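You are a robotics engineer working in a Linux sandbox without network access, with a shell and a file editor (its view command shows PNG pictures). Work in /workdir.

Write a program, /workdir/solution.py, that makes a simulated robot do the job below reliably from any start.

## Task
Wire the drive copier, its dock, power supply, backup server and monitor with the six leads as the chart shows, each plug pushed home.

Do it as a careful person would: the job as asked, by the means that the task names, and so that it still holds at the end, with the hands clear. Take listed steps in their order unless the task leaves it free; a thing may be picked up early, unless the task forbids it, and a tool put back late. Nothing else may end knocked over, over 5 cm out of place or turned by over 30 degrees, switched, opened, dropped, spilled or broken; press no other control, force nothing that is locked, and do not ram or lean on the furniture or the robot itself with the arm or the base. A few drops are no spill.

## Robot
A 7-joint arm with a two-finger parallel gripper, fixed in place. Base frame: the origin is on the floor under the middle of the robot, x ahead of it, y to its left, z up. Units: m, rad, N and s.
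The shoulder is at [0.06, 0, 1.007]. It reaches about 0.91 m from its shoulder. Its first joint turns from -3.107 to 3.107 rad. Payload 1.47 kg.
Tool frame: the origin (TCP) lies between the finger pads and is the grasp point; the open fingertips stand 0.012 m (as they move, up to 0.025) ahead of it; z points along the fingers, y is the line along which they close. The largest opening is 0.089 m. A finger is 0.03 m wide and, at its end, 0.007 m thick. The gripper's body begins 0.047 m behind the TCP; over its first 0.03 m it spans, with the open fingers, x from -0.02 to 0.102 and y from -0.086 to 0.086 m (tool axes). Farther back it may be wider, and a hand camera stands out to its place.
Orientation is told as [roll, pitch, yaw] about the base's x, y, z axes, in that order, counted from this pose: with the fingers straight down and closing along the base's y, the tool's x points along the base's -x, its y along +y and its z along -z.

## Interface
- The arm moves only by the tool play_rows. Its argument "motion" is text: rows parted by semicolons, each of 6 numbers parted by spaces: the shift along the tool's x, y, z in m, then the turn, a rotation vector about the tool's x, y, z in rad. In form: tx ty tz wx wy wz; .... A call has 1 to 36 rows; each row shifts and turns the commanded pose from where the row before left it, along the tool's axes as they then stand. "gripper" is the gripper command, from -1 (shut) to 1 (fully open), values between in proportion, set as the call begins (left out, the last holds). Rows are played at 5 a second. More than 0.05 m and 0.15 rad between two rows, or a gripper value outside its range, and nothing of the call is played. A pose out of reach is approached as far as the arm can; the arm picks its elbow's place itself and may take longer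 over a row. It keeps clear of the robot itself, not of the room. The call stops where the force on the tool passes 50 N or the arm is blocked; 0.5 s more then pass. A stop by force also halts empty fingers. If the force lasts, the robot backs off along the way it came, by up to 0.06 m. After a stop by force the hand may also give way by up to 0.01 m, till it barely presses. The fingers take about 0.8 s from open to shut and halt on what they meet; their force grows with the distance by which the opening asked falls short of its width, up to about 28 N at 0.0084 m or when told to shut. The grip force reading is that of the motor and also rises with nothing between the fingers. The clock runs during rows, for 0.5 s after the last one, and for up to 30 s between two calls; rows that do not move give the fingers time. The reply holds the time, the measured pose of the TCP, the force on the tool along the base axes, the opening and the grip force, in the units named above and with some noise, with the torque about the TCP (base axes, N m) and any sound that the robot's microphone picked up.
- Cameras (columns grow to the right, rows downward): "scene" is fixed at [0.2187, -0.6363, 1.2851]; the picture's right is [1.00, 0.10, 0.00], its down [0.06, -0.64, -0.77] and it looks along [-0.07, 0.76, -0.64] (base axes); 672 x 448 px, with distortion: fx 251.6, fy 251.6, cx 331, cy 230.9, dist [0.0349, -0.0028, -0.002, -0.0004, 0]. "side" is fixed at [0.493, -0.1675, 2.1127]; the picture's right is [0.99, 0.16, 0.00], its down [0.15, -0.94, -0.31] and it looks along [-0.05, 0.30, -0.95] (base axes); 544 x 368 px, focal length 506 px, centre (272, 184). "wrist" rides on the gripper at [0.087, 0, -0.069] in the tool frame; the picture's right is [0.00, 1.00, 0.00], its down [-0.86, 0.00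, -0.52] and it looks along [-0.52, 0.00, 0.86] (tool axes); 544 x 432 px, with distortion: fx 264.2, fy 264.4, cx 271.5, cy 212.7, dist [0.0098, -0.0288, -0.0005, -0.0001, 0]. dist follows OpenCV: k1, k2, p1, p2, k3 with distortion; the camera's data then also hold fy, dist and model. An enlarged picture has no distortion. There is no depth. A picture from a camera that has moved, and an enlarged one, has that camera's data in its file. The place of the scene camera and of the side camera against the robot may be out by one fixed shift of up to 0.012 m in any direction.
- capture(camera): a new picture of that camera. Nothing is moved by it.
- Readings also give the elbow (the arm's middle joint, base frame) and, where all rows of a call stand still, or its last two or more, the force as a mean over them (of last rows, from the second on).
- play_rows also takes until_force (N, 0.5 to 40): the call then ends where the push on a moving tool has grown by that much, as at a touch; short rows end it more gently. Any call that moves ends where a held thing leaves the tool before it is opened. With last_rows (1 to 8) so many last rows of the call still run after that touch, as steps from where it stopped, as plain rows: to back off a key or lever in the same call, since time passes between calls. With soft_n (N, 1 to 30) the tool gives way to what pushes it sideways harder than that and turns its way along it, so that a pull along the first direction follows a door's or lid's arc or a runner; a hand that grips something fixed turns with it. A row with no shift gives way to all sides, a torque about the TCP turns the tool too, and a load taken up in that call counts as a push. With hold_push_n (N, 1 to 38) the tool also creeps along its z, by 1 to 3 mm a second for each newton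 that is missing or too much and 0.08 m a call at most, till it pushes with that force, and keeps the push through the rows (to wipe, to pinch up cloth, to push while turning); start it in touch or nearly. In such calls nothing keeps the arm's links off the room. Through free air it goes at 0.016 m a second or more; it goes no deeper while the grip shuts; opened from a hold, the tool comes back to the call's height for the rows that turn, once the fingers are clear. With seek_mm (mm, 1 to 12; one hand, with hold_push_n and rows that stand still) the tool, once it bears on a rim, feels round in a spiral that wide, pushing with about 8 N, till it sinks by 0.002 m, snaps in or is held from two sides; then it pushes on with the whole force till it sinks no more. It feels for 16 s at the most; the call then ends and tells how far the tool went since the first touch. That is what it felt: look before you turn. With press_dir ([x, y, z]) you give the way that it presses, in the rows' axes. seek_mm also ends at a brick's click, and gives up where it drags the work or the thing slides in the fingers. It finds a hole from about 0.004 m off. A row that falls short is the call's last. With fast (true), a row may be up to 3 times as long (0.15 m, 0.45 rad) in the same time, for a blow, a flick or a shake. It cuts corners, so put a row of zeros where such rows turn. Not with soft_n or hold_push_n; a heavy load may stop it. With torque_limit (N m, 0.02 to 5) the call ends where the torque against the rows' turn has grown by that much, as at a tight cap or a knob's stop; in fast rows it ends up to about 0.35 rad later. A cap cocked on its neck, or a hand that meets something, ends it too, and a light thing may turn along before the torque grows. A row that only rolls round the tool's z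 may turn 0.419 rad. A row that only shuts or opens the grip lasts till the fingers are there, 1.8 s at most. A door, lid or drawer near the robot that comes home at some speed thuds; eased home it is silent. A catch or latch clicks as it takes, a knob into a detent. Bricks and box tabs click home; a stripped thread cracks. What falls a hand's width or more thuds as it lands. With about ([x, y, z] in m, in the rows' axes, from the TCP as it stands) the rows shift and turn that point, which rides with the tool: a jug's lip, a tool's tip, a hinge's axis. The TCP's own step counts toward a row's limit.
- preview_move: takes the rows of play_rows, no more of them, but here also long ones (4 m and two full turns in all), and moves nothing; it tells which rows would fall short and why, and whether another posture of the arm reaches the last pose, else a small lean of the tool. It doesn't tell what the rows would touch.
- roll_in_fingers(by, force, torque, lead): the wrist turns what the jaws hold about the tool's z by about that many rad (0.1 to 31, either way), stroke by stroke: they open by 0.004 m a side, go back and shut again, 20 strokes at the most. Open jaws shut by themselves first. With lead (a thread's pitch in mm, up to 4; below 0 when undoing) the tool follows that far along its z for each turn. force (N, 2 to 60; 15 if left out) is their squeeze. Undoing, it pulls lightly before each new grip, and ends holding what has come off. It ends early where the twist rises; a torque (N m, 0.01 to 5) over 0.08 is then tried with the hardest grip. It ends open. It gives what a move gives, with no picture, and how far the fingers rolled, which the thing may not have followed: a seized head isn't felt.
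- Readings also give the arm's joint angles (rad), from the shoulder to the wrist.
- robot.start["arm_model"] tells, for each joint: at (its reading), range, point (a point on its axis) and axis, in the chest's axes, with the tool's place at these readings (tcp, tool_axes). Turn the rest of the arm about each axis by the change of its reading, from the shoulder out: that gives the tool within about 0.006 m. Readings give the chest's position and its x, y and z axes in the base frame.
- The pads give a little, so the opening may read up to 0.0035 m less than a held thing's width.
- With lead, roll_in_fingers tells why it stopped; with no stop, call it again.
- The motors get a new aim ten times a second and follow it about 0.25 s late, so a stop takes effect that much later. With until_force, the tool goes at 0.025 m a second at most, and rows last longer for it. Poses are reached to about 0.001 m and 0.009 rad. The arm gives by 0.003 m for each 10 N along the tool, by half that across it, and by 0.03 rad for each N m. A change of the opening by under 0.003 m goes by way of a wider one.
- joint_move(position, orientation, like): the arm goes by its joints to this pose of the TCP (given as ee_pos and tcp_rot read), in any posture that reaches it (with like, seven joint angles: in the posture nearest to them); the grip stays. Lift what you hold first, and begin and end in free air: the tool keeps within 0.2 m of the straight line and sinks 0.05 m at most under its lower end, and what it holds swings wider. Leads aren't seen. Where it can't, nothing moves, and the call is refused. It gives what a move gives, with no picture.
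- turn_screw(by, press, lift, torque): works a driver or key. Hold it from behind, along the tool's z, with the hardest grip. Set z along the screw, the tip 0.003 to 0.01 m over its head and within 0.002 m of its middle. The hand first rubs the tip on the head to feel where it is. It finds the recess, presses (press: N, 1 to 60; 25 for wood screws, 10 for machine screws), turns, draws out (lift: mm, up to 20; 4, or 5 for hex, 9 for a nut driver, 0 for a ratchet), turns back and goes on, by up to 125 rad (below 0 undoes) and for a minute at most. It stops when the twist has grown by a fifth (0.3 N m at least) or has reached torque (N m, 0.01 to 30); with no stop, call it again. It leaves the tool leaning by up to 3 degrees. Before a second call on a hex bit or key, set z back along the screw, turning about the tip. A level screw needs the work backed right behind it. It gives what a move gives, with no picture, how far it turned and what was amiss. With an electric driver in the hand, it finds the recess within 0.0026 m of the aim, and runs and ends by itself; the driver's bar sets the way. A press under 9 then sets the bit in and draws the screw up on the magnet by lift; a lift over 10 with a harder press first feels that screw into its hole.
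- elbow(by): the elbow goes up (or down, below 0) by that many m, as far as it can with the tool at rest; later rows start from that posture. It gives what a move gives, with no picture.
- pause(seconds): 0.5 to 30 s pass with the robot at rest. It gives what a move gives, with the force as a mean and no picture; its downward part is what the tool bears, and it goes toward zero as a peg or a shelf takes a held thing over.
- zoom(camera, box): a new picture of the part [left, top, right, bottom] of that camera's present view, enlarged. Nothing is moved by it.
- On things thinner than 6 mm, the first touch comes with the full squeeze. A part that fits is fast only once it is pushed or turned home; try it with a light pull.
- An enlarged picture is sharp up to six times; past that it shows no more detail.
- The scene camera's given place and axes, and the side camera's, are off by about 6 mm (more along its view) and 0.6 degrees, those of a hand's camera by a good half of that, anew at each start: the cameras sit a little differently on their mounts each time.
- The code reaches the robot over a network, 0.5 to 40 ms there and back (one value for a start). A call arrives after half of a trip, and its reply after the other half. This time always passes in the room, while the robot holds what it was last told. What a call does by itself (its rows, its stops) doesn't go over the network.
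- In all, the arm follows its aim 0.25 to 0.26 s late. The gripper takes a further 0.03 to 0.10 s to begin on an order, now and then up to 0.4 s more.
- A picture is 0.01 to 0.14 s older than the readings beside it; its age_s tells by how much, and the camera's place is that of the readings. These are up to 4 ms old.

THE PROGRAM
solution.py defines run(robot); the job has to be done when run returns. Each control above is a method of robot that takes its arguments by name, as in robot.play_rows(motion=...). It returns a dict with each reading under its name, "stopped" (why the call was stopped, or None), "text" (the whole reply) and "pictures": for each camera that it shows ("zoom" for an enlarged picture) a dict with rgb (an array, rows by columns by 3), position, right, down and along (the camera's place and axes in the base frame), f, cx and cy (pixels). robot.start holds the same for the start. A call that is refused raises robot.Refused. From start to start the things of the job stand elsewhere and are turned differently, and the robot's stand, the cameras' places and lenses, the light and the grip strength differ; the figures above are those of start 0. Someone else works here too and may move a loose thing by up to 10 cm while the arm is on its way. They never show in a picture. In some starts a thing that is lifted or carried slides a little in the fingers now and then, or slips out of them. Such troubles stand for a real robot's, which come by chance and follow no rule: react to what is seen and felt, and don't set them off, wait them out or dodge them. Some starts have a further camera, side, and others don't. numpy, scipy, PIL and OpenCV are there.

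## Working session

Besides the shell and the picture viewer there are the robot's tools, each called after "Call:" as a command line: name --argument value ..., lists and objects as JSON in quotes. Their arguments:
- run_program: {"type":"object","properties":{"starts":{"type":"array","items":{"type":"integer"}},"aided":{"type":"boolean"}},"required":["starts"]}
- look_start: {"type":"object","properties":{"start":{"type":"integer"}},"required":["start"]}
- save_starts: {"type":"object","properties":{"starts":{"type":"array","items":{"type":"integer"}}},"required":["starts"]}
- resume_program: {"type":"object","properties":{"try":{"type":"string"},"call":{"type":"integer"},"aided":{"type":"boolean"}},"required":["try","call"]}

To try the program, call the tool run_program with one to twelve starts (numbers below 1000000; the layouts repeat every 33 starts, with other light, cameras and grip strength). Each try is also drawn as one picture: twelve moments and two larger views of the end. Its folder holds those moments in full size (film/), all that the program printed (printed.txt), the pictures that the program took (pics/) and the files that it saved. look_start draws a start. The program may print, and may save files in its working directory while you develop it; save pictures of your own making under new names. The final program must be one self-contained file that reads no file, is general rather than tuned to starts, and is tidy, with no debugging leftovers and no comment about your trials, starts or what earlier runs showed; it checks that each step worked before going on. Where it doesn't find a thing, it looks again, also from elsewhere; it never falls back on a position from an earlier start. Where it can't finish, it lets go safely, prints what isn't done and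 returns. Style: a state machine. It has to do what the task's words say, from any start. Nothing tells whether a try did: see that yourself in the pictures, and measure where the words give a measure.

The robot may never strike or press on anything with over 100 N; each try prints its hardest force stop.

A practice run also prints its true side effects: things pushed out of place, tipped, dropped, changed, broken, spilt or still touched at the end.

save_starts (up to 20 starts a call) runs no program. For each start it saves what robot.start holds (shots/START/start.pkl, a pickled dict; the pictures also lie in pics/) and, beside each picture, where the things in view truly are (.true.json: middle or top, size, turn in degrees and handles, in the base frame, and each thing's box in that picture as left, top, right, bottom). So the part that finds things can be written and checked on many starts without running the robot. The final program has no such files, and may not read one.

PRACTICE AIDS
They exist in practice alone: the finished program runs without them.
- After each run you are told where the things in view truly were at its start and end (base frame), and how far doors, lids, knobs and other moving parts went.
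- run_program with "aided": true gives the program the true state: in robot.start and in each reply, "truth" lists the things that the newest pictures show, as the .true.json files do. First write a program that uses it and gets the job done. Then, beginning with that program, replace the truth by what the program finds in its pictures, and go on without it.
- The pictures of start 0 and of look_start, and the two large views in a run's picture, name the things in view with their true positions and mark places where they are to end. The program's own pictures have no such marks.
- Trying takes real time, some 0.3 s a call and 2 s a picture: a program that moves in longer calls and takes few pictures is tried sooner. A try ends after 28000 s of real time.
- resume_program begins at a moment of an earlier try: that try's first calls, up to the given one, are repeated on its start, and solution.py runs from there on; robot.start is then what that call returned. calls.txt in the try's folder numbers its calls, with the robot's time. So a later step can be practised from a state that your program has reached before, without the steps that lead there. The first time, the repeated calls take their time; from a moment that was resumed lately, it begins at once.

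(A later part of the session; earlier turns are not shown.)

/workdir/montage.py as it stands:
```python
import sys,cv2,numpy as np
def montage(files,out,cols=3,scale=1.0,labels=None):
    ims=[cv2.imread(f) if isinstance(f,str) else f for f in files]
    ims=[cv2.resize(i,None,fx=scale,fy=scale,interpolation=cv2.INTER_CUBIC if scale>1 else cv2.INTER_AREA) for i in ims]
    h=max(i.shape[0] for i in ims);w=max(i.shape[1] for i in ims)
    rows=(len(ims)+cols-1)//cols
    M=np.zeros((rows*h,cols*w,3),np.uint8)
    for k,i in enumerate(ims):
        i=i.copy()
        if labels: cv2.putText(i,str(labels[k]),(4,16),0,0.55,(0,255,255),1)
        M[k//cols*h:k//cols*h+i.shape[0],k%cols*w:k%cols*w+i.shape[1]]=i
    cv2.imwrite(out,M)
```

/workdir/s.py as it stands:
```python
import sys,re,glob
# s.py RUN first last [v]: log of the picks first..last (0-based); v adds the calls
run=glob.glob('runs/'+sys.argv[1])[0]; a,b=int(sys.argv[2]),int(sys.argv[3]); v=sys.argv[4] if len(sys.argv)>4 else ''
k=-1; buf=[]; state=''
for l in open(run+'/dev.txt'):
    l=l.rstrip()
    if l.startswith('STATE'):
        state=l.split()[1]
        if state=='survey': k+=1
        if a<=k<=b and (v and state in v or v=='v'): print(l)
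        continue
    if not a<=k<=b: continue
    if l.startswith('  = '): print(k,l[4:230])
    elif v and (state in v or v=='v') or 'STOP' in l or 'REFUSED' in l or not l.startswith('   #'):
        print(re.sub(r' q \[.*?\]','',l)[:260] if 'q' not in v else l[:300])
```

Call:
run_program --starts '[119,120,121,122,123,124,125,126,127,128,129,130]'

```text
start 119: the program ran to its end; ended at 1373 s after 882 calls; force stops 0; side effects: none; picture: runs/027_start119/film.png
truly, at the start (base frame, m): red lead middle [0.317, 0.367, 0.742]; red plug middle [0.19, 0.468, 0.745], turned 42.0 degrees; red plug middle [0.229, 0.502, 0.745], turned 42.0 degrees; green lead middle [0.302, 0.28, 0.742]; green plug middle [0.159, 0.356, 0.745], turned 53.0 degrees; green plug middle [0.191, 0.397, 0.745], turned 53.0 degrees; white lead middle [0.52, 0.149, 0.743]; white plug middle [0.439, 0.212, 0.746], turned 38.0 degrees; white plug middle [0.48, 0.243, 0.746], turned 38.0 degrees; black lead middle [0.425, -0.02, 0.742]; black plug middle [0.387, 0.075, 0.746], turned 7.0 degrees; black plug middle [0.438, 0.082, 0.746], turned 7.0 degrees; yellow lead middle [0.684, -0.001, 0.743]; yellow plug middle [0.578, 0.053, 0.746], turned 50.0 degrees; yellow plug middle [0.611, 0.094, 0.746], turned 50.0 degrees; purple lead middle [0.653, -0.073, 0.743]
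truly, at the end (base frame, m): red lead middle [0.348, 0.335, 0.764]; red plug middle [0.254, 0.543, 0.774], turned -43.0 degrees; red plug middle [0.522, 0.275, 0.774], turned -45.0 degrees; green lead middle [0.352, 0.302, 0.766]; green plug middle [0.289, 0.508, 0.774], turned -45.0 degrees; green plug middle [0.558, 0.239, 0.774], turned -45.0 degrees; white lead middle [0.325, 0.44, 0.756]; white plug middle [0.324, 0.473, 0.774], turned -45.0 degrees; white plug middle [0.387, 0.411, 0.774], turned -45.0 degrees; black lead middle [0.372, 0.32, 0.763]; black plug middle [0.423, 0.373, 0.774], turned -48.0 degrees; black plug middle [0.486, 0.31, 0.773], turned -47.0 degrees; yellow lead middle [0.575, 0.069, 0.757]; yellow plug middle [0.594, 0.205, 0.774], turned -45.0 degrees; yellow plug middle [0.708, 0.092, 0.774], turned -44.0 degrees; purple lead middle [0.635, 0.0, 0.757]
12 F. 1wL. 3rC 4bkp+. 6rC 7rL. 9rC 10rBx...... 17yC. VR VR V. V

start 120: the program ran to its end; ended at 964 s after 603 calls; force stops 0; side effects: none; picture: runs/027_start120/film.png
truly, at the start (base frame, m): red lead middle [0.262, 0.428, 0.742]; red plug middle [0.151, 0.517, 0.745], turned 72.0 degrees; red plug middle [0.166, 0.567, 0.745], turned 72.0 degrees; green lead middle [0.225, 0.331, 0.742]; green plug middle [0.115, 0.404, 0.745], turned 83.0 degrees; green plug middle [0.121, 0.456, 0.745], turned 83.0 degrees; white lead middle [0.491, 0.215, 0.743]; white plug middle [0.406, 0.272, 0.746], turned 41.0 degrees; white plug middle [0.445, 0.307, 0.746], turned 41.0 degrees; black lead middle [0.359, 0.239, 0.743]; black plug middle [0.28, 0.304, 0.746], turned 36.0 degrees; black plug middle [0.322, 0.335, 0.746], turned 36.0 degrees; yellow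 lead middle [0.675, -0.002, 0.743]; yellow plug middle [0.571, 0.056, 0.746], turned 48.0 degrees; yellow plug middle [0.606, 0.095, 0.746], turned 48.0 degrees; purple lead middle [0.541, -0.146, 0.738]
truly, at the end (base frame, m): red lead middle [0.293, 0.393, 0.767]; red plug middle [0.218, 0.579, 0.774], turned -45.0 degrees; red plug middle [0.485, 0.311, 0.773], turned -49.0 degrees; green lead middle [0.306, 0.326, 0.756]; green plug middle [0.253, 0.543, 0.775], turned -45.0 degrees; green plug middle [0.522, 0.275, 0.774], turned -45.0 degrees; white lead middle [0.288, 0.4, 0.77]; white plug middle [0.29, 0.507, 0.774], turned -33.0 degrees; white plug middle [0.351, 0.446, 0.774], turned -45.0 degrees; black lead middle [0.358, 0.303, 0.757]; black plug middle [0.389, 0.407, 0.773], turned -44.0 degrees; black plug middle [0.452, 0.345, 0.774], turned -45.0 degrees; yellow lead middle [0.541, 0.103, 0.757]; yellow plug middle [0.559, 0.241, 0.774], turned -45.0 degrees; yellow plug middle [0.672, 0.128, 0.774], turned -45.0 degrees; purple lead middle [0.598, 0.039, 0.755]
12 F.... 4bC. 6bC. 8rL...... V

start 121: the program ran to its end; ended at 1285 s after 789 calls; force stops 0; side effects: none; picture: runs/027_start121/film.png
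truly, at the start (base frame, m): red lead middle [0.233, 0.54, 0.743]; red plug middle [0.141, 0.643, 0.745], turned 63.0 degrees; red plug middle [0.164, 0.689, 0.745], turned 63.0 degrees; green lead middle [0.281, 0.389, 0.742]; green plug middle [0.159, 0.495, 0.745], turned 40.0 degrees; green plug middle [0.199, 0.528, 0.745], turned 40.0 degrees; white lead middle [0.498, 0.231, 0.743]; white plug middle [0.416, 0.259, 0.746], turned 77.0 degrees; white plug middle [0.427, 0.31, 0.746], turned 78.0 degrees; black lead middle [0.405, 0.164, 0.743]; black plug middle [0.31, 0.204, 0.746], turned 53.0 degrees; black plug middle [0.342, 0.245, 0.746], turned 53.0 degrees; yellow lead middle [0.666, 0.147, 0.743]; yellow plug middle [0.564, 0.204, 0.746], turned 52.0 degrees; yellow plug middle [0.596, 0.245, 0.746], turned 52.0 degrees; purple lead middle [0.599, -0.051, 0.743]
truly, at the end (base frame, m): red lead middle [0.283, 0.453, 0.754]; red plug middle [0.218, 0.649, 0.774], turned -44.0 degrees; red plug middle [0.487, 0.381, 0.774], turned -45.0 degrees; green lead middle [0.324, 0.42, 0.759]; green plug middle [0.522, 0.345, 0.774], turned -45.0 degrees; green plug middle [0.254, 0.614, 0.774], turned -44.0 degrees; white lead middle [0.266, 0.477, 0.757]; white plug middle [0.289, 0.578, 0.774], turned -43.0 degrees; white plug middle [0.35, 0.516, 0.773], turned -45.0 degrees; black lead middle [0.355, 0.377, 0.758]; black plug middle [0.389, 0.478, 0.774], turned -45.0 degrees; black plug middle [0.452, 0.416, 0.774], turned -45.0 degrees; yellow lead middle [0.538, 0.177, 0.756]; yellow plug middle [0.559, 0.311, 0.774], turned -45.0 degrees; yellow plug middle [0.672, 0.198, 0.774], turned -45.0 degrees; purple lead middle [0.597, 0.11, 0.755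]
12 F 0rL...... 7yC.... 12gC 13gBx 14gx 15gC. 17gT 18gT. V

start 122: the program ran to its end; ended at 1339 s after 860 calls; force stops 0; side effects: none; picture: runs/027_start122/film.png
truly, at the start (base frame, m): red lead middle [0.372, 0.426, 0.742]; red plug middle [0.257, 0.498, 0.745], turned 82.0 degrees; red plug middle [0.264, 0.55, 0.745], turned 82.0 degrees; green lead middle [0.248, 0.392, 0.742]; green plug middle [0.157, 0.513, 0.745], turned 44.0 degrees; green plug middle [0.194, 0.549, 0.745], turned 44.0 degrees; white lead middle [0.564, 0.254, 0.743]; white plug middle [0.471, 0.285, 0.746], turned 64.0 degrees; white plug middle [0.493, 0.332, 0.746], turned 64.0 degrees; black lead middle [0.446, 0.055, 0.743]; black plug middle [0.395, 0.144, 0.746], turned 15.0 degrees; black plug middle [0.445, 0.158, 0.746], turned 15.0 degrees; yellow lead middle [0.717, 0.016, 0.744]; yellow plug middle [0.645, 0.109, 0.746], turned 26.0 degrees; yellow plug middle [0.692, 0.131, 0.746], turned 26.0 degrees; purple lead middle [0.762, -0.071, 0.743]
truly, at the end (base frame, m): red lead middle [0.372, 0.377, 0.762]; red plug middle [0.289, 0.579, 0.774], turned -45.0 degrees; red plug middle [0.557, 0.31, 0.774], turned -45.0 degrees; green lead middle [0.365, 0.327, 0.751]; green plug middle [0.324, 0.543, 0.773], turned -45.0 degrees; green plug middle [0.592, 0.274, 0.772], turned -47.0 degrees; white lead middle [0.325, 0.407, 0.757]; white plug middle [0.36, 0.508, 0.774], turned -45.0 degrees; white plug middle [0.422, 0.446, 0.774], turned -45.0 degrees; black lead middle [0.426, 0.303, 0.771]; black plug middle [0.46, 0.408, 0.774], turned -45.0 degrees; black plug middle [0.522, 0.346, 0.774], turned -45.0 degrees; yellow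 lead middle [0.613, 0.108, 0.753]; yellow plug middle [0.63, 0.241, 0.773], turned -45.0 degrees; yellow plug middle [0.743, 0.126, 0.774], turned -43.0 degrees; purple lead middle [0.692, 0.048, 0.758]
12 F 0wC 1rL... 5wL 6wC. 8pC 9pL..... 15yC 16yC 17y~L 18yC... V

start 123: the program ran to its end; ended at 1383 s after 888 calls; force stops 0; side effects: none; picture: runs/027_start123/film.png
truly, at the start (base frame, m): red lead middle [0.304, 0.439, 0.743]; red plug middle [0.17, 0.526, 0.745], turned 50.0 degrees; red plug middle [0.204, 0.566, 0.745], turned 50.0 degrees; green lead middle [0.216, 0.366, 0.742]; green plug middle [0.058, 0.403, 0.745], turned 68.0 degrees; green plug middle [0.078, 0.451, 0.745], turned 68.0 degrees; white lead middle [0.518, 0.095, 0.743]; white plug middle [0.442, 0.163, 0.746], turned 33.0 degrees; white plug middle [0.485, 0.192, 0.746], turned 33.0 degrees; black lead middle [0.478, 0.0, 0.743]; black plug middle [0.389, 0.051, 0.746], turned 46.0 degrees; black plug middle [0.426, 0.088, 0.746], turned 46.0 degrees; yellow lead middle [0.691, -0.05, 0.743]; yellow plug middle [0.609, 0.036, 0.746], turned 31.0 degrees; yellow plug middle [0.653, 0.063, 0.746], turned 31.0 degrees; purple lead middle [0.665, -0.129, 0.743]
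truly, at the end (base frame, m): red lead middle [0.319, 0.373, 0.762]; red plug middle [0.218, 0.579, 0.774], turned -44.0 degrees; red plug middle [0.487, 0.31, 0.773], turned -46.0 degrees; green lead middle [0.332, 0.362, 0.77]; green plug middle [0.253, 0.544, 0.774], turned -45.0 degrees; green plug middle [0.522, 0.275, 0.774], turned -45.0 degrees; white lead middle [0.255, 0.407, 0.757]; white plug middle [0.289, 0.508, 0.774], turned -45.0 degrees; white plug middle [0.351, 0.446, 0.774], turned -45.0 degrees; black lead middle [0.361, 0.325, 0.761]; black plug middle [0.389, 0.408, 0.774], turned -45.0 degrees; black plug middle [0.451, 0.346, 0.774], turned -45.0 degrees; yellow lead middle [0.542, 0.103, 0.757]; yellow plug middle [0.559, 0.241, 0.774], turned -45.0 degrees; yellow plug middle [0.672, 0.127, 0.774], turned -45.0 degrees; purple lead middle [0.598, 0.039, 0.755]
12 F 0rC 1rC....... 9bC 10b? 11bx 12bx 13bx 14bC 15bx 16bL 17bx.. 20bBx.. 23bC. V

start 124: the program ran to its end; ended at 1194 s after 749 calls; force stops 0; side effects: none; picture: runs/027_start124/film.png
truly, at the start (base frame, m): red lead middle [0.48, 0.0, 0.743]; red plug middle [0.421, 0.144, 0.745], turned 23.0 degrees; red plug middle [0.469, 0.165, 0.745], turned 23.0 degrees; green lead middle [0.38, -0.007, 0.742]; green plug middle [0.29, 0.128, 0.745], turned 24.0 degrees; green plug middle [0.337, 0.149, 0.745], turned 24.0 degrees; white lead middle [0.42, -0.356, 0.743]; white plug middle [0.393, -0.28, 0.746], turned 11.0 degrees; white plug middle [0.444, -0.27, 0.746], turned 11.0 degrees; black lead middle [0.28, -0.324, 0.743]; black plug middle [0.28, -0.222, 0.746], turned -15.0 degrees; black plug middle [0.33, -0.235, 0.746], turned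 -15.0 degrees; yellow lead middle [0.475, -0.522, 0.743]; yellow plug middle [0.421, -0.416, 0.747], turned 14.0 degrees; yellow plug middle [0.471, -0.403, 0.746], turned 14.0 degrees; purple lead middle [0.322, -0.561, 0.743]
truly, at the end (base frame, m): red lead middle [0.448, -0.051, 0.754]; red plug middle [0.513, 0.155, 0.774], turned 90.0 degrees; red plug middle [0.513, -0.225, 0.774], turned -91.0 degrees; green lead middle [0.423, -0.091, 0.766]; green plug middle [0.513, 0.105, 0.773], turned -90.0 degrees; green plug middle [0.514, -0.275, 0.774], turned -90.0 degrees; white lead middle [0.451, -0.009, 0.764]; white plug middle [0.514, 0.055, 0.773], turned -90.0 degrees; white plug middle [0.514, -0.033, 0.774], turned -90.0 degrees; black lead middle [0.417, -0.137, 0.757]; black plug middle [0.514, -0.087, 0.773], turned -90.0 degrees; black plug middle [0.514, -0.175, 0.773], turned -90.0 degrees; yellow lead middle [0.411, -0.417, 0.76]; yellow plug middle [0.516, -0.325, 0.774], turned -90.0 degrees; yellow plug middle [0.516, -0.485, 0.774], turned -90.0 degrees; purple lead middle [0.405, -0.475, 0.757]
12 F 0rL... 4wx..... 10yC. 12yL 13y~Bx 14yC... VR V

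start 125: the program ran to its end; ended at 1033 s after 642 calls; force stops 0; side effects: none; picture: runs/027_start125/film.png
truly, at the start (base frame, m): red lead middle [0.316, 0.388, 0.742]; red plug middle [0.204, 0.504, 0.745], turned 35.0 degrees; red plug middle [0.246, 0.534, 0.745], turned 35.0 degrees; green lead middle [0.195, 0.456, 0.742]; green plug middle [0.145, 0.589, 0.745], turned 34.0 degrees; green plug middle [0.188, 0.618, 0.745], turned 34.0 degrees; white lead middle [0.545, 0.177, 0.743]; white plug middle [0.446, 0.206, 0.746], turned 59.0 degrees; white plug middle [0.473, 0.25, 0.746], turned 59.0 degrees; black lead middle [0.425, 0.129, 0.743]; black plug middle [0.341, 0.188, 0.746], turned 40.0 degrees; black plug middle [0.38, 0.222, 0.746], turned 40.0 degrees; yellow lead middle [0.719, 0.086, 0.743]; yellow plug middle [0.61, 0.116, 0.746], turned 73.0 degrees; yellow plug middle [0.63, 0.169, 0.746], turned 70.0 degrees; purple lead middle [0.647, -0.007, 0.743]
truly, at the end (base frame, m): red lead middle [0.286, 0.43, 0.756]; red plug middle [0.218, 0.649, 0.774], turned -44.0 degrees; red plug middle [0.487, 0.381, 0.774], turned -46.0 degrees; green lead middle [0.296, 0.404, 0.755]; green plug middle [0.253, 0.614, 0.773], turned -45.0 degrees; green plug middle [0.522, 0.345, 0.774], turned -45.0 degrees; white lead middle [0.261, 0.472, 0.757]; white plug middle [0.289, 0.578, 0.774], turned -43.0 degrees; white plug middle [0.351, 0.517, 0.774], turned -45.0 degrees; black lead middle [0.365, 0.37, 0.756]; black plug middle [0.39, 0.478, 0.774], turned -44.0 degrees; black plug middle [0.451, 0.416, 0.773], turned -45.0 degrees; yellow lead middle [0.536, 0.18, 0.756]; yellow plug middle [0.559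, 0.311, 0.774], turned -44.0 degrees; yellow plug middle [0.672, 0.198, 0.774], turned -44.0 degrees; purple lead middle [0.6, 0.176, 0.768]
12 F 0pkpx...... 7pC.. 10yL.. 13gC.. V

start 126: the program ran to its end; ended at 1345 s after 877 calls; force stops 0; side effects: none; picture: runs/027_start126/film.png
truly, at the start (base frame, m): red lead middle [0.336, 0.487, 0.742]; red plug middle [0.209, 0.588, 0.745], turned 43.0 degrees; red plug middle [0.247, 0.623, 0.745], turned 42.0 degrees; green lead middle [0.191, 0.545, 0.742]; green plug middle [0.057, 0.635, 0.745], turned 47.0 degrees; green plug middle [0.092, 0.673, 0.745], turned 47.0 degrees; white lead middle [0.54, 0.361, 0.743]; white plug middle [0.44, 0.383, 0.746], turned 65.0 degrees; white plug middle [0.462, 0.429, 0.746], turned 62.0 degrees; black lead middle [0.425, 0.23, 0.743]; black plug middle [0.347, 0.297, 0.746], turned 34.0 degrees; black plug middle [0.39, 0.326, 0.746], turned 34.0 degrees; yellow lead middle [0.676, 0.155, 0.744]; yellow plug middle [0.594, 0.241, 0.746], turned 33.0 degrees; yellow plug middle [0.637, 0.269, 0.746], turned 30.0 degrees; purple lead middle [0.626, 0.114, 0.744]
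truly, at the end (base frame, m): red lead middle [0.299, 0.522, 0.754]; red plug middle [0.218, 0.72, 0.774], turned -45.0 degrees; red plug middle [0.487, 0.452, 0.774], turned -45.0 degrees; green lead middle [0.326, 0.486, 0.766]; green plug middle [0.253, 0.685, 0.772], turned 135.0 degrees; green plug middle [0.522, 0.416, 0.774], turned -46.0 degrees; white lead middle [0.256, 0.547, 0.757]; white plug middle [0.289, 0.65, 0.774], turned -45.0 degrees; white plug middle [0.351, 0.587, 0.774], turned -45.0 degrees; black lead middle [0.355, 0.447, 0.757]; black plug middle [0.389, 0.549, 0.774], turned -45.0 degrees; black plug middle [0.451, 0.487, 0.773], turned -45.0 degrees; yellow lead middle [0.595, 0.241, 0.761]; yellow plug middle [0.559, 0.382, 0.774], turned -45.0 degrees; yellow plug middle [0.672, 0.269, 0.774], turned -45.0 degrees; purple lead middle [0.605, 0.213, 0.771]
12 F... 3rC. 5wC.... 10yC. VR V 13gT... 17yC. VR V. V

start 127: the program ran to its end; ended at 1277 s after 776 calls; force stops 0; side effects: none; picture: runs/027_start127/film.png
truly, at the start (base frame, m): red lead middle [0.372, 0.429, 0.744]; red plug middle [0.254, 0.54, 0.746], turned 37.0 degrees; red plug middle [0.3, 0.574, 0.746], turned 36.0 degrees; green lead middle [0.32, 0.517, 0.742]; green plug middle [0.163, 0.554, 0.745], turned 68.0 degrees; green plug middle [0.182, 0.602, 0.745], turned 67.0 degrees; white lead middle [0.632, 0.245, 0.743]; white plug middle [0.53, 0.257, 0.746], turned 69.0 degrees; white plug middle [0.548, 0.305, 0.746], turned 69.0 degrees; black lead middle [0.565, 0.091, 0.743]; black plug middle [0.493, 0.104, 0.746], turned 69.0 degrees; black plug middle [0.511, 0.152, 0.746], turned 69.0 degrees; yellow lead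 middle [0.828, 0.024, 0.744]; yellow plug middle [0.715, 0.058, 0.746], turned 61.0 degrees; yellow plug middle [0.739, 0.104, 0.746], turned 60.0 degrees; purple lead middle [0.736, 0.049, 0.743]
truly, at the end (base frame, m): red lead middle [0.396, 0.394, 0.756]; red plug middle [0.324, 0.614, 0.774], turned -45.0 degrees; red plug middle [0.593, 0.345, 0.774], turned -45.0 degrees; green lead middle [0.416, 0.404, 0.769]; green plug middle [0.359, 0.579, 0.773], turned 135.0 degrees; green plug middle [0.628, 0.31, 0.773], turned -45.0 degrees; white lead middle [0.365, 0.454, 0.759]; white plug middle [0.395, 0.543, 0.773], turned 136.0 degrees; white plug middle [0.457, 0.481, 0.774], turned 135.0 degrees; black lead middle [0.489, 0.357, 0.76]; black plug middle [0.495, 0.443, 0.774], turned -45.0 degrees; black plug middle [0.558, 0.381, 0.774], turned -45.0 degrees; yellow lead middle [0.651, 0.138, 0.757]; yellow plug middle [0.665, 0.276, 0.774], turned -45.0 degrees; yellow plug middle [0.778, 0.163, 0.774], turned -45.0 degrees; purple lead middle [0.722, 0.082, 0.763]
12 F 0wL 1wL.. 4rC 5rL 6rC........ 15yL. 17yC 18yL. V

start 128: the program ran to its end; ended at 1095 s after 712 calls; force stops 0; side effects: none; picture: runs/027_start128/film.png
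truly, at the start (base frame, m): red lead middle [0.474, 0.381, 0.742]; red plug middle [0.354, 0.489, 0.745], turned 39.0 degrees; red plug middle [0.394, 0.522, 0.745], turned 39.0 degrees; green lead middle [0.297, 0.36, 0.742]; green plug middle [0.166, 0.455, 0.745], turned 45.0 degrees; green plug middle [0.202, 0.491, 0.745], turned 45.0 degrees; white lead middle [0.581, 0.243, 0.744]; white plug middle [0.492, 0.271, 0.746], turned 74.0 degrees; white plug middle [0.507, 0.321, 0.746], turned 73.0 degrees; black lead middle [0.616, 0.171, 0.744]; black plug middle [0.554, 0.242, 0.746], turned 40.0 degrees; black plug middle [0.594, 0.275, 0.746], turned 40.0 degrees; yellow lead middle [0.771, 0.053, 0.743]; yellow plug middle [0.672, 0.118, 0.746], turned 44.0 degrees; yellow plug middle [0.709, 0.154, 0.746], turned 44.0 degrees; purple lead middle [0.734, -0.083, 0.743]
truly, at the end (base frame, m): red lead middle [0.386, 0.423, 0.751]; red plug middle [0.324, 0.614, 0.774], turned -45.0 degrees; red plug middle [0.593, 0.346, 0.774], turned -46.0 degrees; green lead middle [0.406, 0.357, 0.753]; green plug middle [0.359, 0.579, 0.773], turned -45.0 degrees; green plug middle [0.628, 0.31, 0.773], turned -47.0 degrees; white lead middle [0.375, 0.44, 0.756]; white plug middle [0.395, 0.543, 0.774], turned -45.0 degrees; white plug middle [0.457, 0.48, 0.774], turned -42.0 degrees; black lead middle [0.449, 0.356, 0.759]; black plug middle [0.495, 0.443, 0.774], turned -45.0 degrees; black plug middle [0.558, 0.381, 0.774], turned -45.0 degrees; yellow lead middle [0.647, 0.139, 0.757]; yellow plug middle [0.665, 0.276, 0.774], turned -45.0 degrees; yellow plug middle [0.778, 0.163, 0.774], turned -45.0 degrees; purple lead middle [0.704, 0.074, 0.755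]
12 F.. 2rC.. 5wL. 7wC 8wC 9wC.. 12bC..... V

start 129: the program ran to its end; ended at 1164 s after 682 calls; force stops 0; side effects: none; picture: runs/027_start129/film.png
truly, at the start (base frame, m): red lead middle [0.352, 0.409, 0.742]; red plug middle [0.239, 0.514, 0.745], turned 51.0 degrees; red plug middle [0.272, 0.555, 0.745], turned 52.0 degrees; green lead middle [0.26, 0.315, 0.742]; green plug middle [0.148, 0.432, 0.745], turned 34.0 degrees; green plug middle [0.191, 0.461, 0.745], turned 34.0 degrees; white lead middle [0.641, 0.105, 0.743]; white plug middle [0.59, 0.158, 0.746], turned 30.0 degrees; white plug middle [0.635, 0.184, 0.746], turned 30.0 degrees; black lead middle [0.523, 0.027, 0.743]; black plug middle [0.442, 0.09, 0.746], turned 37.0 degrees; black plug middle [0.484, 0.121, 0.746], turned 37.0 degrees; yellow lead middle [0.755, -0.015, 0.743]; yellow plug middle [0.655, 0.05, 0.747], turned 44.0 degrees; yellow plug middle [0.692, 0.086, 0.746], turned 44.0 degrees; purple lead middle [0.697, -0.139, 0.743]
truly, at the end (base frame, m): red lead middle [0.424, 0.348, 0.756]; red plug middle [0.324, 0.543, 0.774], turned -44.0 degrees; red plug middle [0.593, 0.275, 0.774], turned -45.0 degrees; green lead middle [0.407, 0.285, 0.753]; green plug middle [0.359, 0.508, 0.773], turned -45.0 degrees; green plug middle [0.628, 0.239, 0.774], turned -46.0 degrees; white lead middle [0.366, 0.438, 0.765]; white plug middle [0.395, 0.473, 0.773], turned -45.0 degrees; white plug middle [0.456, 0.411, 0.774], turned -47.0 degrees; black lead middle [0.461, 0.271, 0.758]; black plug middle [0.495, 0.372, 0.774], turned -45.0 degrees; black plug middle [0.558, 0.31, 0.774], turned -45.0 degrees; yellow lead middle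 [0.648, 0.067, 0.757]; yellow plug middle [0.665, 0.205, 0.774], turned -45.0 degrees; yellow plug middle [0.778, 0.092, 0.774], turned -45.0 degrees; purple lead middle [0.704, 0.004, 0.755]
12 F 0rL 1rkpkpkpkp~L... 5wC........ 14yC. V

start 130: the program ran to its end; ended at 1551 s after 973 calls; force stops 0; side effects: none; picture: runs/027_start130/film.png
truly, at the start (base frame, m): red lead middle [0.314, 0.412, 0.742]; red plug middle [0.198, 0.486, 0.745], turned 79.0 degrees; red plug middle [0.208, 0.537, 0.745], turned 79.0 degrees; green lead middle [0.263, 0.259, 0.742]; green plug middle [0.146, 0.371, 0.745], turned 37.0 degrees; green plug middle [0.187, 0.402, 0.745], turned 37.0 degrees; white lead middle [0.549, 0.186, 0.743]; white plug middle [0.451, 0.216, 0.746], turned 58.0 degrees; white plug middle [0.479, 0.261, 0.746], turned 58.0 degrees; black lead middle [0.427, 0.013, 0.743]; black plug middle [0.362, 0.091, 0.746], turned 25.0 degrees; black plug middle [0.409, 0.113, 0.746], turned 25.0 degrees; yellow lead middle [0.74, -0.046, 0.743]; yellow plug middle [0.635, 0.011, 0.746], turned 49.0 degrees; yellow plug middle [0.669, 0.05, 0.746], turned 49.0 degrees; purple lead middle [0.56, -0.148, 0.741]
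truly, at the end (base frame, m): red lead middle [0.316, 0.338, 0.754]; red plug middle [0.253, 0.543, 0.774], turned -45.0 degrees; red plug middle [0.522, 0.275, 0.774], turned -45.0 degrees; green lead middle [0.337, 0.285, 0.755]; green plug middle [0.289, 0.508, 0.774], turned -45.0 degrees; green plug middle [0.558, 0.239, 0.774], turned -45.0 degrees; white lead middle [0.312, 0.445, 0.756]; white plug middle [0.324, 0.473, 0.774], turned -45.0 degrees; white plug middle [0.387, 0.411, 0.774], turned -45.0 degrees; black lead middle [0.385, 0.276, 0.758]; black plug middle [0.425, 0.372, 0.774], turned -45.0 degrees; black plug middle [0.487, 0.31, 0.774], turned -45.0 degrees; yellow lead middle [0.577, 0.068, 0.757]; yellow plug middle [0.594, 0.205, 0.774], turned -45.0 degrees; yellow plug middle [0.708, 0.092, 0.774], turned -45.0 degrees; purple lead middle [0.632, 0.004, 0.756]
12 F 0wL. 2wC. 4rL......... 14gBx 15gC 16gBx 17gC 18gC 19gBx 20gC 21gBx 22gC 23gBx 24gC 25gC. V
```

```bash
cd /workdir; grep STORY runs/027*/dev.txt | cut -c11-330
```

```text
tart119/dev.txt:STORY 12 F 0wp+ 1wL 2wp+ 3rC 4bkp+ 5bp+ 6rC 7rL 8rp+ 9rC 10rBx 11rp+ 12pp+ 13pp+ 14gp+ 15gp+ 16yp+ 17yC 18yp+ VR VR V 20pp+ V
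tart120/dev.txt:STORY 12 F 0wp+ 1wp+ 2pp+ 3pp+ 4bC 5bp+ 6bC 7bp+ 8rL 9rp+ 10rp+ 11yp+ 12yp+ 13gp+ 14gp+ V
tart121/dev.txt:STORY 12 F 0rL 1rp+ 2rp+ 3bp+ 4bp+ 5wp+ 6wp+ 7yC 8pp+ 9pp+ 10yp+ 11yp+ 12gC 13gBx 14gx 15gC 16gp+ 17gT 18gT 19gp+ V
tart122/dev.txt:STORY 12 F 0wC 1rL 2rp+ 3rp+ 4wp+ 5wL 6wC 7wp+ 8pC 9pL 10pp+ 11pp+ 12bp+ 13bp+ 14yp+ 15yC 16yC 17y~L 18yC 19yp+ 20gp+ 21gp+ V
tart123/dev.txt:STORY 12 F 0rC 1rC 2rp+ 3rp+ 4wp+ 5wp+ 6pp+ 7pp+ 8bp+ 9bC 10b? 11bx 12bx 13bx 14bC 15bx 16bL 17bx 18yp+ 19yp+ 20bBx 21gp+ 22gp+ 23bC 24bp+ V
tart124/dev.txt:STORY 12 F 0rL 1rp+ 2rp+ 3wp+ 4wx 5wp+ 6bp+ 7bp+ 8pp+ 9pp+ 10yC 11yp+ 12yL 13y~Bx 14yC 15yp+ 16gp+ 17gp+ VR V
tart125/dev.txt:STORY 12 F 0pkpx 1bp+ 2bp+ 3rp+ 4rp+ 5wp+ 6wp+ 7pC 8pp+ 9pp+ 10yL 11yp+ 12yp+ 13gC 14gp+ 15gp+ V
tart126/dev.txt:STORY 12 F 0pp+ 1pp+ 2rp+ 3rC 4rp+ 5wC 6wp+ 7wp+ 8bp+ 9bp+ 10yC 11gp+ VR V 13gT 14gp+ 15pp+ 16yp+ 17yC 18yp+ VR V 20pp+ V
tart127/dev.txt:STORY 12 F 0wL 1wL 2wp+ 3wp+ 4rC 5rL 6rC 7rp+ 8rp+ 9bp+ 10bp+ 11pp+ 12pp+ 13gp+ 14gp+ 15yL 16yp+ 17yC 18yL 19yp+ V
tart128/dev.txt:STORY 12 F 0pp+ 1pp+ 2rC 3rp+ 4rp+ 5wL 6wp+ 7wC 8wC 9wC 10wp+ 11bp+ 12bC 13bp+ 14yp+ 15yp+ 16gp+ 17gp+ V
tart129/dev.txt:STORY 12 F 0rL 1rkpkpkpkp~L 2rp+ 3rp+ 4wp+ 5wC 6wp+ 7bp+ 8bp+ 9pp+ 10pp+ 11gp+ 12gp+ 13yp+ 14yC 15yp+ V
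tart130/dev.txt:STORY 12 F 0wL 1wp+ 2wC 3wp+ 4rL 5rp+ 6rp+ 7pp+ 8pp+ 9bp+ 10bp+ 11yp+ 12yp+ 13gp+ 14gBx 15gC 16gBx 17gC 18gC 19gBx 20gC 21gBx 22gC 23gBx 24gC 25gC 26gp+ V
```

```bash
cd /workdir && for r in runs/027_*; do echo -n "${r: -3}: "; grep "= gaps" $r/dev.txt | tail -5 | sed 's/  = gaps [a-z]*//' | tr '\n' '|' | sed -E 's/[A-Z]+ //g; s/ f[01]\.([0-9])[0-9]//g; s/ y-?[01]( |\|)/\1/g; s/ *\| */ /g'; echo; done; grep -c "heard: pop" runs/027*/dev.txt | grep -v ":0"; grep -h "heard" runs/027*/dev.txt | grep -o "heard: [a-z ,]*" | sort | uniq -c; python3 s.py 027_start119 18 20 | grep -v "loose\|chose\|REFUSED" | grep -v "gaps \(dock\|supply\|server\)" | cut -c1-200
```

```text
119:  0.0 y2 -0.4 -0.3 -0.2 1.0 y-4 0.7 y-2 -0.1 -0.2 -0.1 -0.1 0.1 -0.1 
120:  -0.6 0.2 -0.1 y3 -0.5 0.2 -0.2 0.4 y-4 -0.4 -0.4 -0.4 0.0 -0.3 
121:  -0.2 -0.3 -0.3 y2 0.2 -0.3 -0.3 -0.5 -0.5 -0.2 -0.4 -0.2 -0.4 
122:  -0.1 0.2 -0.4 -0.2 -0.1 0.0 -0.1 0.9 y-2 0.1 0.0 0.8 y3 -0.2 
123:  -0.3 -1.0 -0.7 -0.4 -0.1 -0.4 0.1 -0.5 -0.2 -0.4 -0.1 -0.8 
124:  -0.0 0.1 -0.3 -0.6 0.0 -0.1 -0.2 -0.5 -0.3 -0.4 -0.2 -0.0 y-3 
125:  0.2 0.4 0.1 y2 0.1 0.3 0.6 0.2 0.3 0.3 0.2 -0.0 0.5 
126:  -0.1 0.5 -0.3 -0.2 -0.0 0.2 -0.0 -0.0 -0.1 0.4 0.2 -0.7 
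127:  -0.8 -0.3 -0.2 -0.6 -0.4 -0.3 -0.2 -0.1 -0.4 -0.4 -0.7 -0.0 y-3 
128:  -0.1 0.0 -0.4 1.1 y3 0.1 0.1 -0.0 0.2 0.1 -0.2 0.0 -0.4 
129:  -0.6 0.1 -0.3 0.1 y-2 -0.1 -0.3 -0.3 -0.2 -0.0 -0.4 -0.4 -0.8 
130:  -1.0 -0.6 -0.4 -0.4 -0.2 -0.4 -0.2 -0.3 -0.1 -0.2 -0.0 -0.0 y-2 
runs/027_start119/dev.txt:1
runs/027_start126/dev.txt:2
      3 heard: pop
    147 heard: snap
18 by_body limit 6.8 tangle 1.00 True 0s
18 plug yellow (196.9 -175.3 7.2) yaw 83 pitch -1 roll -1 fit 0.96
18 plan tilt 45 skew 0 roll 0 flip 0 along -10 open 25 cost 0.0 direct
18 inhand vs held: d (1.2 0.0 -3.0) pitch -1.9 fit 0.71 w 15.0
   #714 play_rows press<push t 1196.1 p [0.5817, 0.1915, 0.7962] F [-1.3, -0.7, 0.8] w 0.015 STOP ['the tool went since the first touch: [0.0068, 0.0064, 0.0021]', 'heard: snap', 'stopped in row 3: it
18 nose (0.1 0.3 0.6) -> release
19 gaps copier POWER 0.6 y-2 f0.90 | SOURCE 1.9 y-1 f0.94 | TARGET -0.3 y0 f0.93 | NETWORK -0.3 y1 f0.99 | SCREEN 1.3 y6 f0.93
19 gaps monitor
19 reseat ('copier', 'SOURCE') red (-50.6 -15.9 34.1) yaw -1 pitch 0 roll 0 fit 0.94
19 gaps copier POWER 0.7 y-2 f0.89 | SOURCE -0.1 y0 f0.91 | TARGET -0.2 y0 f0.93 | NETWORK -0.1 y0 f0.97 | SCREEN 1.4 y6 f0.94
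19 gaps monitor
19 reseat ('copier', 'SCREEN') purple (102.1 -15.3 34.2) yaw 6 pitch -2 roll 0 fit 0.94
19 gaps copier POWER 0.7 y-2 f0.89 | SOURCE -0.1 y0 f0.96 | TARGET -0.3 y0 f0.93 | NETWORK -0.2 y0 f0.97 | SCREEN -0.1 y1 f0.94
19 gaps monitor
20 plug purple (325.8 -84.7 6.7) yaw -40 pitch -0 roll 0 fit 0.93
20 plan tilt 45 skew 0 roll 0 flip 0 along -10 open 31 cost 0.0 direct
20 inhand vs held: d (0.2 0.0 -1.6) pitch 1.1 fit 0.88 w 21.0
   #854 play_rows press<push t 1352.8 p [0.7921, -0.0152, 0.7983] F [-1.8, -0.8, 0.4] w 0.021 STOP ['the tool went since the first touch: [0.006, 0.0053, 0.0022]', 'heard: snap', 'stopped in row 3: it
20 nose (-0.4 0.1 0.5) -> release
```

```bash
cd /workdir && python3 s.py 027_start126 11 20 | grep -v "loose\|chose\|REFUSED" | grep -v "gaps \(dock\|supply\|server\)" | cut -c1-170
```

```text
11 plug green (-486.1 -136.6 6.3) yaw 92 pitch -2 roll -1 fit 0.93
11 plan tilt 45 skew 0 roll 0 flip 0 along -10 open 27 cost 0.1 direct
11 inhand vs held: d (-0.1 0.0 -3.5) pitch 1.3 fit 0.99 w 17.3
   #466 play_rows press<push t 789.8 p [0.5133, 0.4048, 0.7999] F [-2.0, -1.5, 0.9] w 0.0168 STOP ['the tool went since the first touch: [0.0078, 0.0057, 0.0039]', 'heard
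11 nose (1.2 2.3 0.6) -> release
12 gaps copier POWER 0.1 y-1 f0.91 | SOURCE -0.2 y-0 f0.93 | TARGET -0.2 y1 f0.93 | SCREEN 2.2 y12 f0.95
12 gaps monitor
12 reseat ('copier', 'SCREEN') purple (104.1 -15.9 34.4) yaw 12 pitch -2 roll 1 fit 0.95
12 gaps copier POWER 0.1 y-0 f0.90 | SOURCE -0.2 y-0 f0.95 | TARGET -0.2 y1 f0.93 | SCREEN -0.4 y1 f0.94
12 gaps monitor
13 plug green (-418.4 -180.0 8.8) yaw 109 pitch -1 roll -1 fit 0.95 side
13 plan tilt 45 skew 0 roll 0 flip 1 along 0 open 21 cost 2.5 via green (-320.0 -220.0 24.3) yaw 150 pitch 0 roll 50 fit 0.95 side
14 plug green (-327.5 -219.5 6.8) yaw 141 pitch 0 roll 1 fit 0.88
14 plan tilt 45 skew 0 roll 0 flip 0 along -10 open 27 cost 0.4 direct
14 inhand vs held: d (-0.3 0.0 -3.5) pitch 4.1 fit 0.99 w 17.4
   #604 play_rows press<push t 989.2 p [0.2421, 0.6736, 0.7965] F [-0.3, -0.7, 0.2] w 0.0165 STOP ['the tool went since the first touch: [0.0086, 0.0051, 0.0009]', 'heard
14 nose (0.7 0.4 -1.9) -> release
15 plug purple (340.0 -64.6 8.5) yaw -23 pitch -8 roll -1 fit 0.94
15 plan tilt 45 skew 0 roll 0 flip 0 along -10 open 31 cost 0.0 direct
15 inhand vs held: d (1.3 0.0 -2.5) pitch 3.6 fit 0.91 w 21.1
   #638 play_rows press<push t 1040.7 p [0.7528, 0.1579, 0.7949] F [-1.9, -0.9, 0.7] w 0.0207 STOP ['the tool went since the first touch: [0.0055, 0.0044, 0.0014]', 'hear
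15 nose (0.8 0.9 -0.4) -> release
16 plug yellow (207.9 -89.5 7.1) yaw 79 pitch -0 roll -2 fit 0.93
16 plan tilt 38 skew 0 roll 0 flip 0 along -11 open 25 cost 0.9 direct
16 inhand vs held: d (-0.1 0.0 -1.5) pitch 3.6 fit 0.89 w 15.4
   #672 play_rows press<push t 1089.0 p [0.6594, 0.2558, 0.7969] F [-1.5, -3.2, 1.0] w 0.0154 STOP ['the tool went since the first touch: [0.0075, 0.0063, 0.0022]', 'hear
16 nose (0.7 0.2 -0.5) -> release
17 by_body limit 4.3 tangle 1.00 False 0s
17 plug yellow (161.7 -143.4 7.8) yaw 94 pitch 1 roll -5 fit 0.83
17 plan tilt 30 skew 0 roll 0 flip 1 along 0 open 15 cost 0.1 pull at (200 -142) by (-0 -80)
   #704 play_rows move<grasp t 1136.0 p [0.5694, 0.1885, 0.7694] F [0.3, 0.5, -0.1] w 0.0147 STOP
   #707 play_rows move<pull_cable t 1142.8 p [0.5291, 0.1481, 0.7844] F [0.5, 1.6, 0.3] w 0.003 STOP
18 plug yellow (163.1 -174.4 7.2) yaw 101 pitch -1 roll -2 fit 0.78
18 plan tilt 38 skew 0 roll 0 flip 0 along -14 open 21 cost 2.6 direct
18 inhand vs held: d (-0.6 0.0 -2.3) pitch 5.1 fit 0.96 w 14.6
   #747 play_rows press<push t 1207.6 p [0.5458, 0.3689, 0.7995] F [-0.5, -1.3, 0.9] w 0.0146 STOP ['the tool went since the first touch: [0.0075, 0.0075, 0.0036]', 'hear
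18 nose (1.0 0.2 -0.9) -> release
19 gaps copier POWER 0.5 y-0 f0.93 | SOURCE 0.1 y0 f0.96 | TARGET 0.1 y-0 f0.93 | NETWORK -0.0 y1 f0.99
19 gaps monitor SCREEN 1.6 y-10 f0.93
19 reseat ('monitor', 'SCREEN') purple (341.9 -15.3 34.0) yaw -10 pitch 1 roll 1 fit 0.93
19 gaps copier POWER 0.1 y-1 f0.90 | SOURCE -0.3 y-0 f0.94 | TARGET -0.2 y-0 f0.94 | NETWORK -0.3 y0 f0.96
19 gaps monitor SCREEN -0.9 y-0 f0.78
20 plug purple (-2.8 -130.7 6.1) yaw 58 pitch 2 roll -1 fit 0.93
20 plan tilt 45 skew 0 roll 0 flip 0 along -10 open 31 cost 0.0 direct
20 inhand vs held: d (-0.6 0.0 -0.9) pitch 0.1 fit 0.96 w 20.6
   #847 play_rows press<push t 1322.9 p [0.5828, 0.3362, 0.7976] F [-1.0, -1.0, -0.1] w 0.0206 STOP ['the tool went since the first touch: [0.0049, 0.0046, 0.001]', 'hear
20 nose (0.5 -0.3 0.3) -> release
```

```bash
cd /workdir && export OMP_NUM_THREADS=1 OPENBLAS_NUM_THREADS=1; python3 s.py 027_start130 14 26 | grep -v "loose\|chose\|REFUSED" | cut -c1-150 | sed 's/play_rows //; s/ p \[.*\] F/ F/'; python3 p.py 027_start130 s 14,15,16,18,19,21,23,26
```

```text
14 plug green (-384.7 -212.3 5.4) yaw 80 pitch -3 roll -1 fit 0.93
14 plan tilt 45 skew 0 roll 0 flip 0 along -10 open 27 cost 0.6 direct
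   #584 move<put_back t 931.4 F [-0.2, -0.1, 1.8] w 0.0172 STOP
15 by_body limit 0.6 tangle 0.00 False 0s
15 plug green (-384.0 -213.8 6.0) yaw 81 pitch -3 roll -0 fit 0.93
15 plan tilt 15 skew 0 roll 0 flip 0 along 0 open 15 cost 0.0 pull at (-337 -221) by (74 31)
   #609 move<grasp t 966.1 F [-0.6, -0.3, 0.5] w 0.0149 STOP
16 plug green (-309.2 -184.9 6.0) yaw 84 pitch -4 roll 0 fit 0.93
16 plan tilt 45 skew 0 roll 0 flip 0 along 7 open 27 cost 2.4 via green (-365.0 -160.0 5.5) yaw 0 pitch 0 roll 0 fit 0.93
   #646 move<put_back t 1021.4 F [0.1, -0.2, 1.2] w 0.017 STOP
17 by_body limit -0.6 tangle 0.00 False 0s
17 plug green (-310.9 -185.3 6.5) yaw 84 pitch -5 roll -0 fit 0.93
17 plan tilt 15 skew 0 roll 0 flip 1 along 0 open 15 cost 0.0 pull at (-195 -206) by (150 -0)
   #672 move<grasp t 1057.6 F [0.6, -0.2, 0.0] w 0.0146 STOP
18 by_body limit 1.9 tangle 0.00 False 0s
18 plug green (-160.0 -186.3 5.8) yaw 84 pitch -3 roll 0 fit 0.93
18 plan tilt 15 skew 0 roll 0 flip 1 along 0 open 15 cost 0.0 pull at (-122 -190) by (102 42)
19 plug green (-70.2 -129.7 6.3) yaw 53 pitch -3 roll 0 fit 0.93
19 plan tilt 45 skew 0 roll 0 flip 0 along -10 open 27 cost 0.0 direct
20 by_body limit 0.7 tangle 0.00 False 0s
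20 plug green (-76.7 -125.3 5.9) yaw 27 pitch -3 roll -0 fit 0.93
20 plan tilt 15 skew 0 roll 0 flip 1 along 0 open 15 cost 0.1 pull at (-51 -177) by (-57 -57)
   #765 move<grasp t 1218.6 F [0.7, 0.4, 0.0] w 0.0152 STOP
21 plug green (-122.5 -177.2 5.6) yaw 16 pitch 1 roll 0 fit 0.94
21 plan tilt 45 skew 12 roll 0 flip 0 along -10 open 32 cost 0.7 direct
22 by_body limit -0.5 tangle 0.00 False 0s
22 plug green (-126.4 -178.2 7.0) yaw 21 pitch -1 roll -2 fit 0.94
22 plan tilt 15 skew 0 roll 0 flip 1 along 0 open 15 cost 0.0 pull at (-105 -232) by (74 31)
   #824 move<grasp t 1327.5 F [0.0, 0.6, 0.1] w 0.015 STOP
23 plug green (-56.8 -147.7 6.2) yaw 16 pitch -2 roll -0 fit 0.94
23 plan tilt 45 skew 0 roll 0 flip 0 along -10 open 27 cost 0.4 direct
24 by_body limit -1.7 tangle 0.00 False 0s
24 plug green (-58.2 -144.1 5.6) yaw -7 pitch 1 roll 0 fit 0.95
24 plan tilt 15 skew 0 roll 0 flip 0 along 0 open 15 cost 0.0 pull at (-64 -192) by (-74 -31)
   #883 move<grasp t 1433.7 F [-0.6, -0.1, 0.2] w 0.0157 STOP
25 by_body limit 0.8 tangle 0.00 False 0s
25 plug green (-128.7 -174.8 5.4) yaw -13 pitch 1 roll 0 fit 0.94
25 plan tilt 15 skew 0 roll 0 flip 0 along 0 open 15 cost 0.1 pull at (-136 -212) by (-74 -31)
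   #907 move<grasp t 1467.6 F [-0.9, 1.0, -0.3] w 0.0152 STOP
26 plug green (-208.8 -204.0 5.7) yaw 0 pitch 1 roll 1 fit 0.96
26 plan tilt 38 skew 0 roll 0 flip 0 along -11 open 27 cost 1.3 direct
26 inhand vs held: d (-0.3 0.0 0.8) pitch 0.8 fit 1.00 w 17.2
   #940 press<push t 1529.0 F [-0.4, 0.3, 0.0] w 0.0172 STOP ['the tool went since the first touch: [0.0067, 0.00
26 nose (0.2 0.5 -3.7) -> release
```

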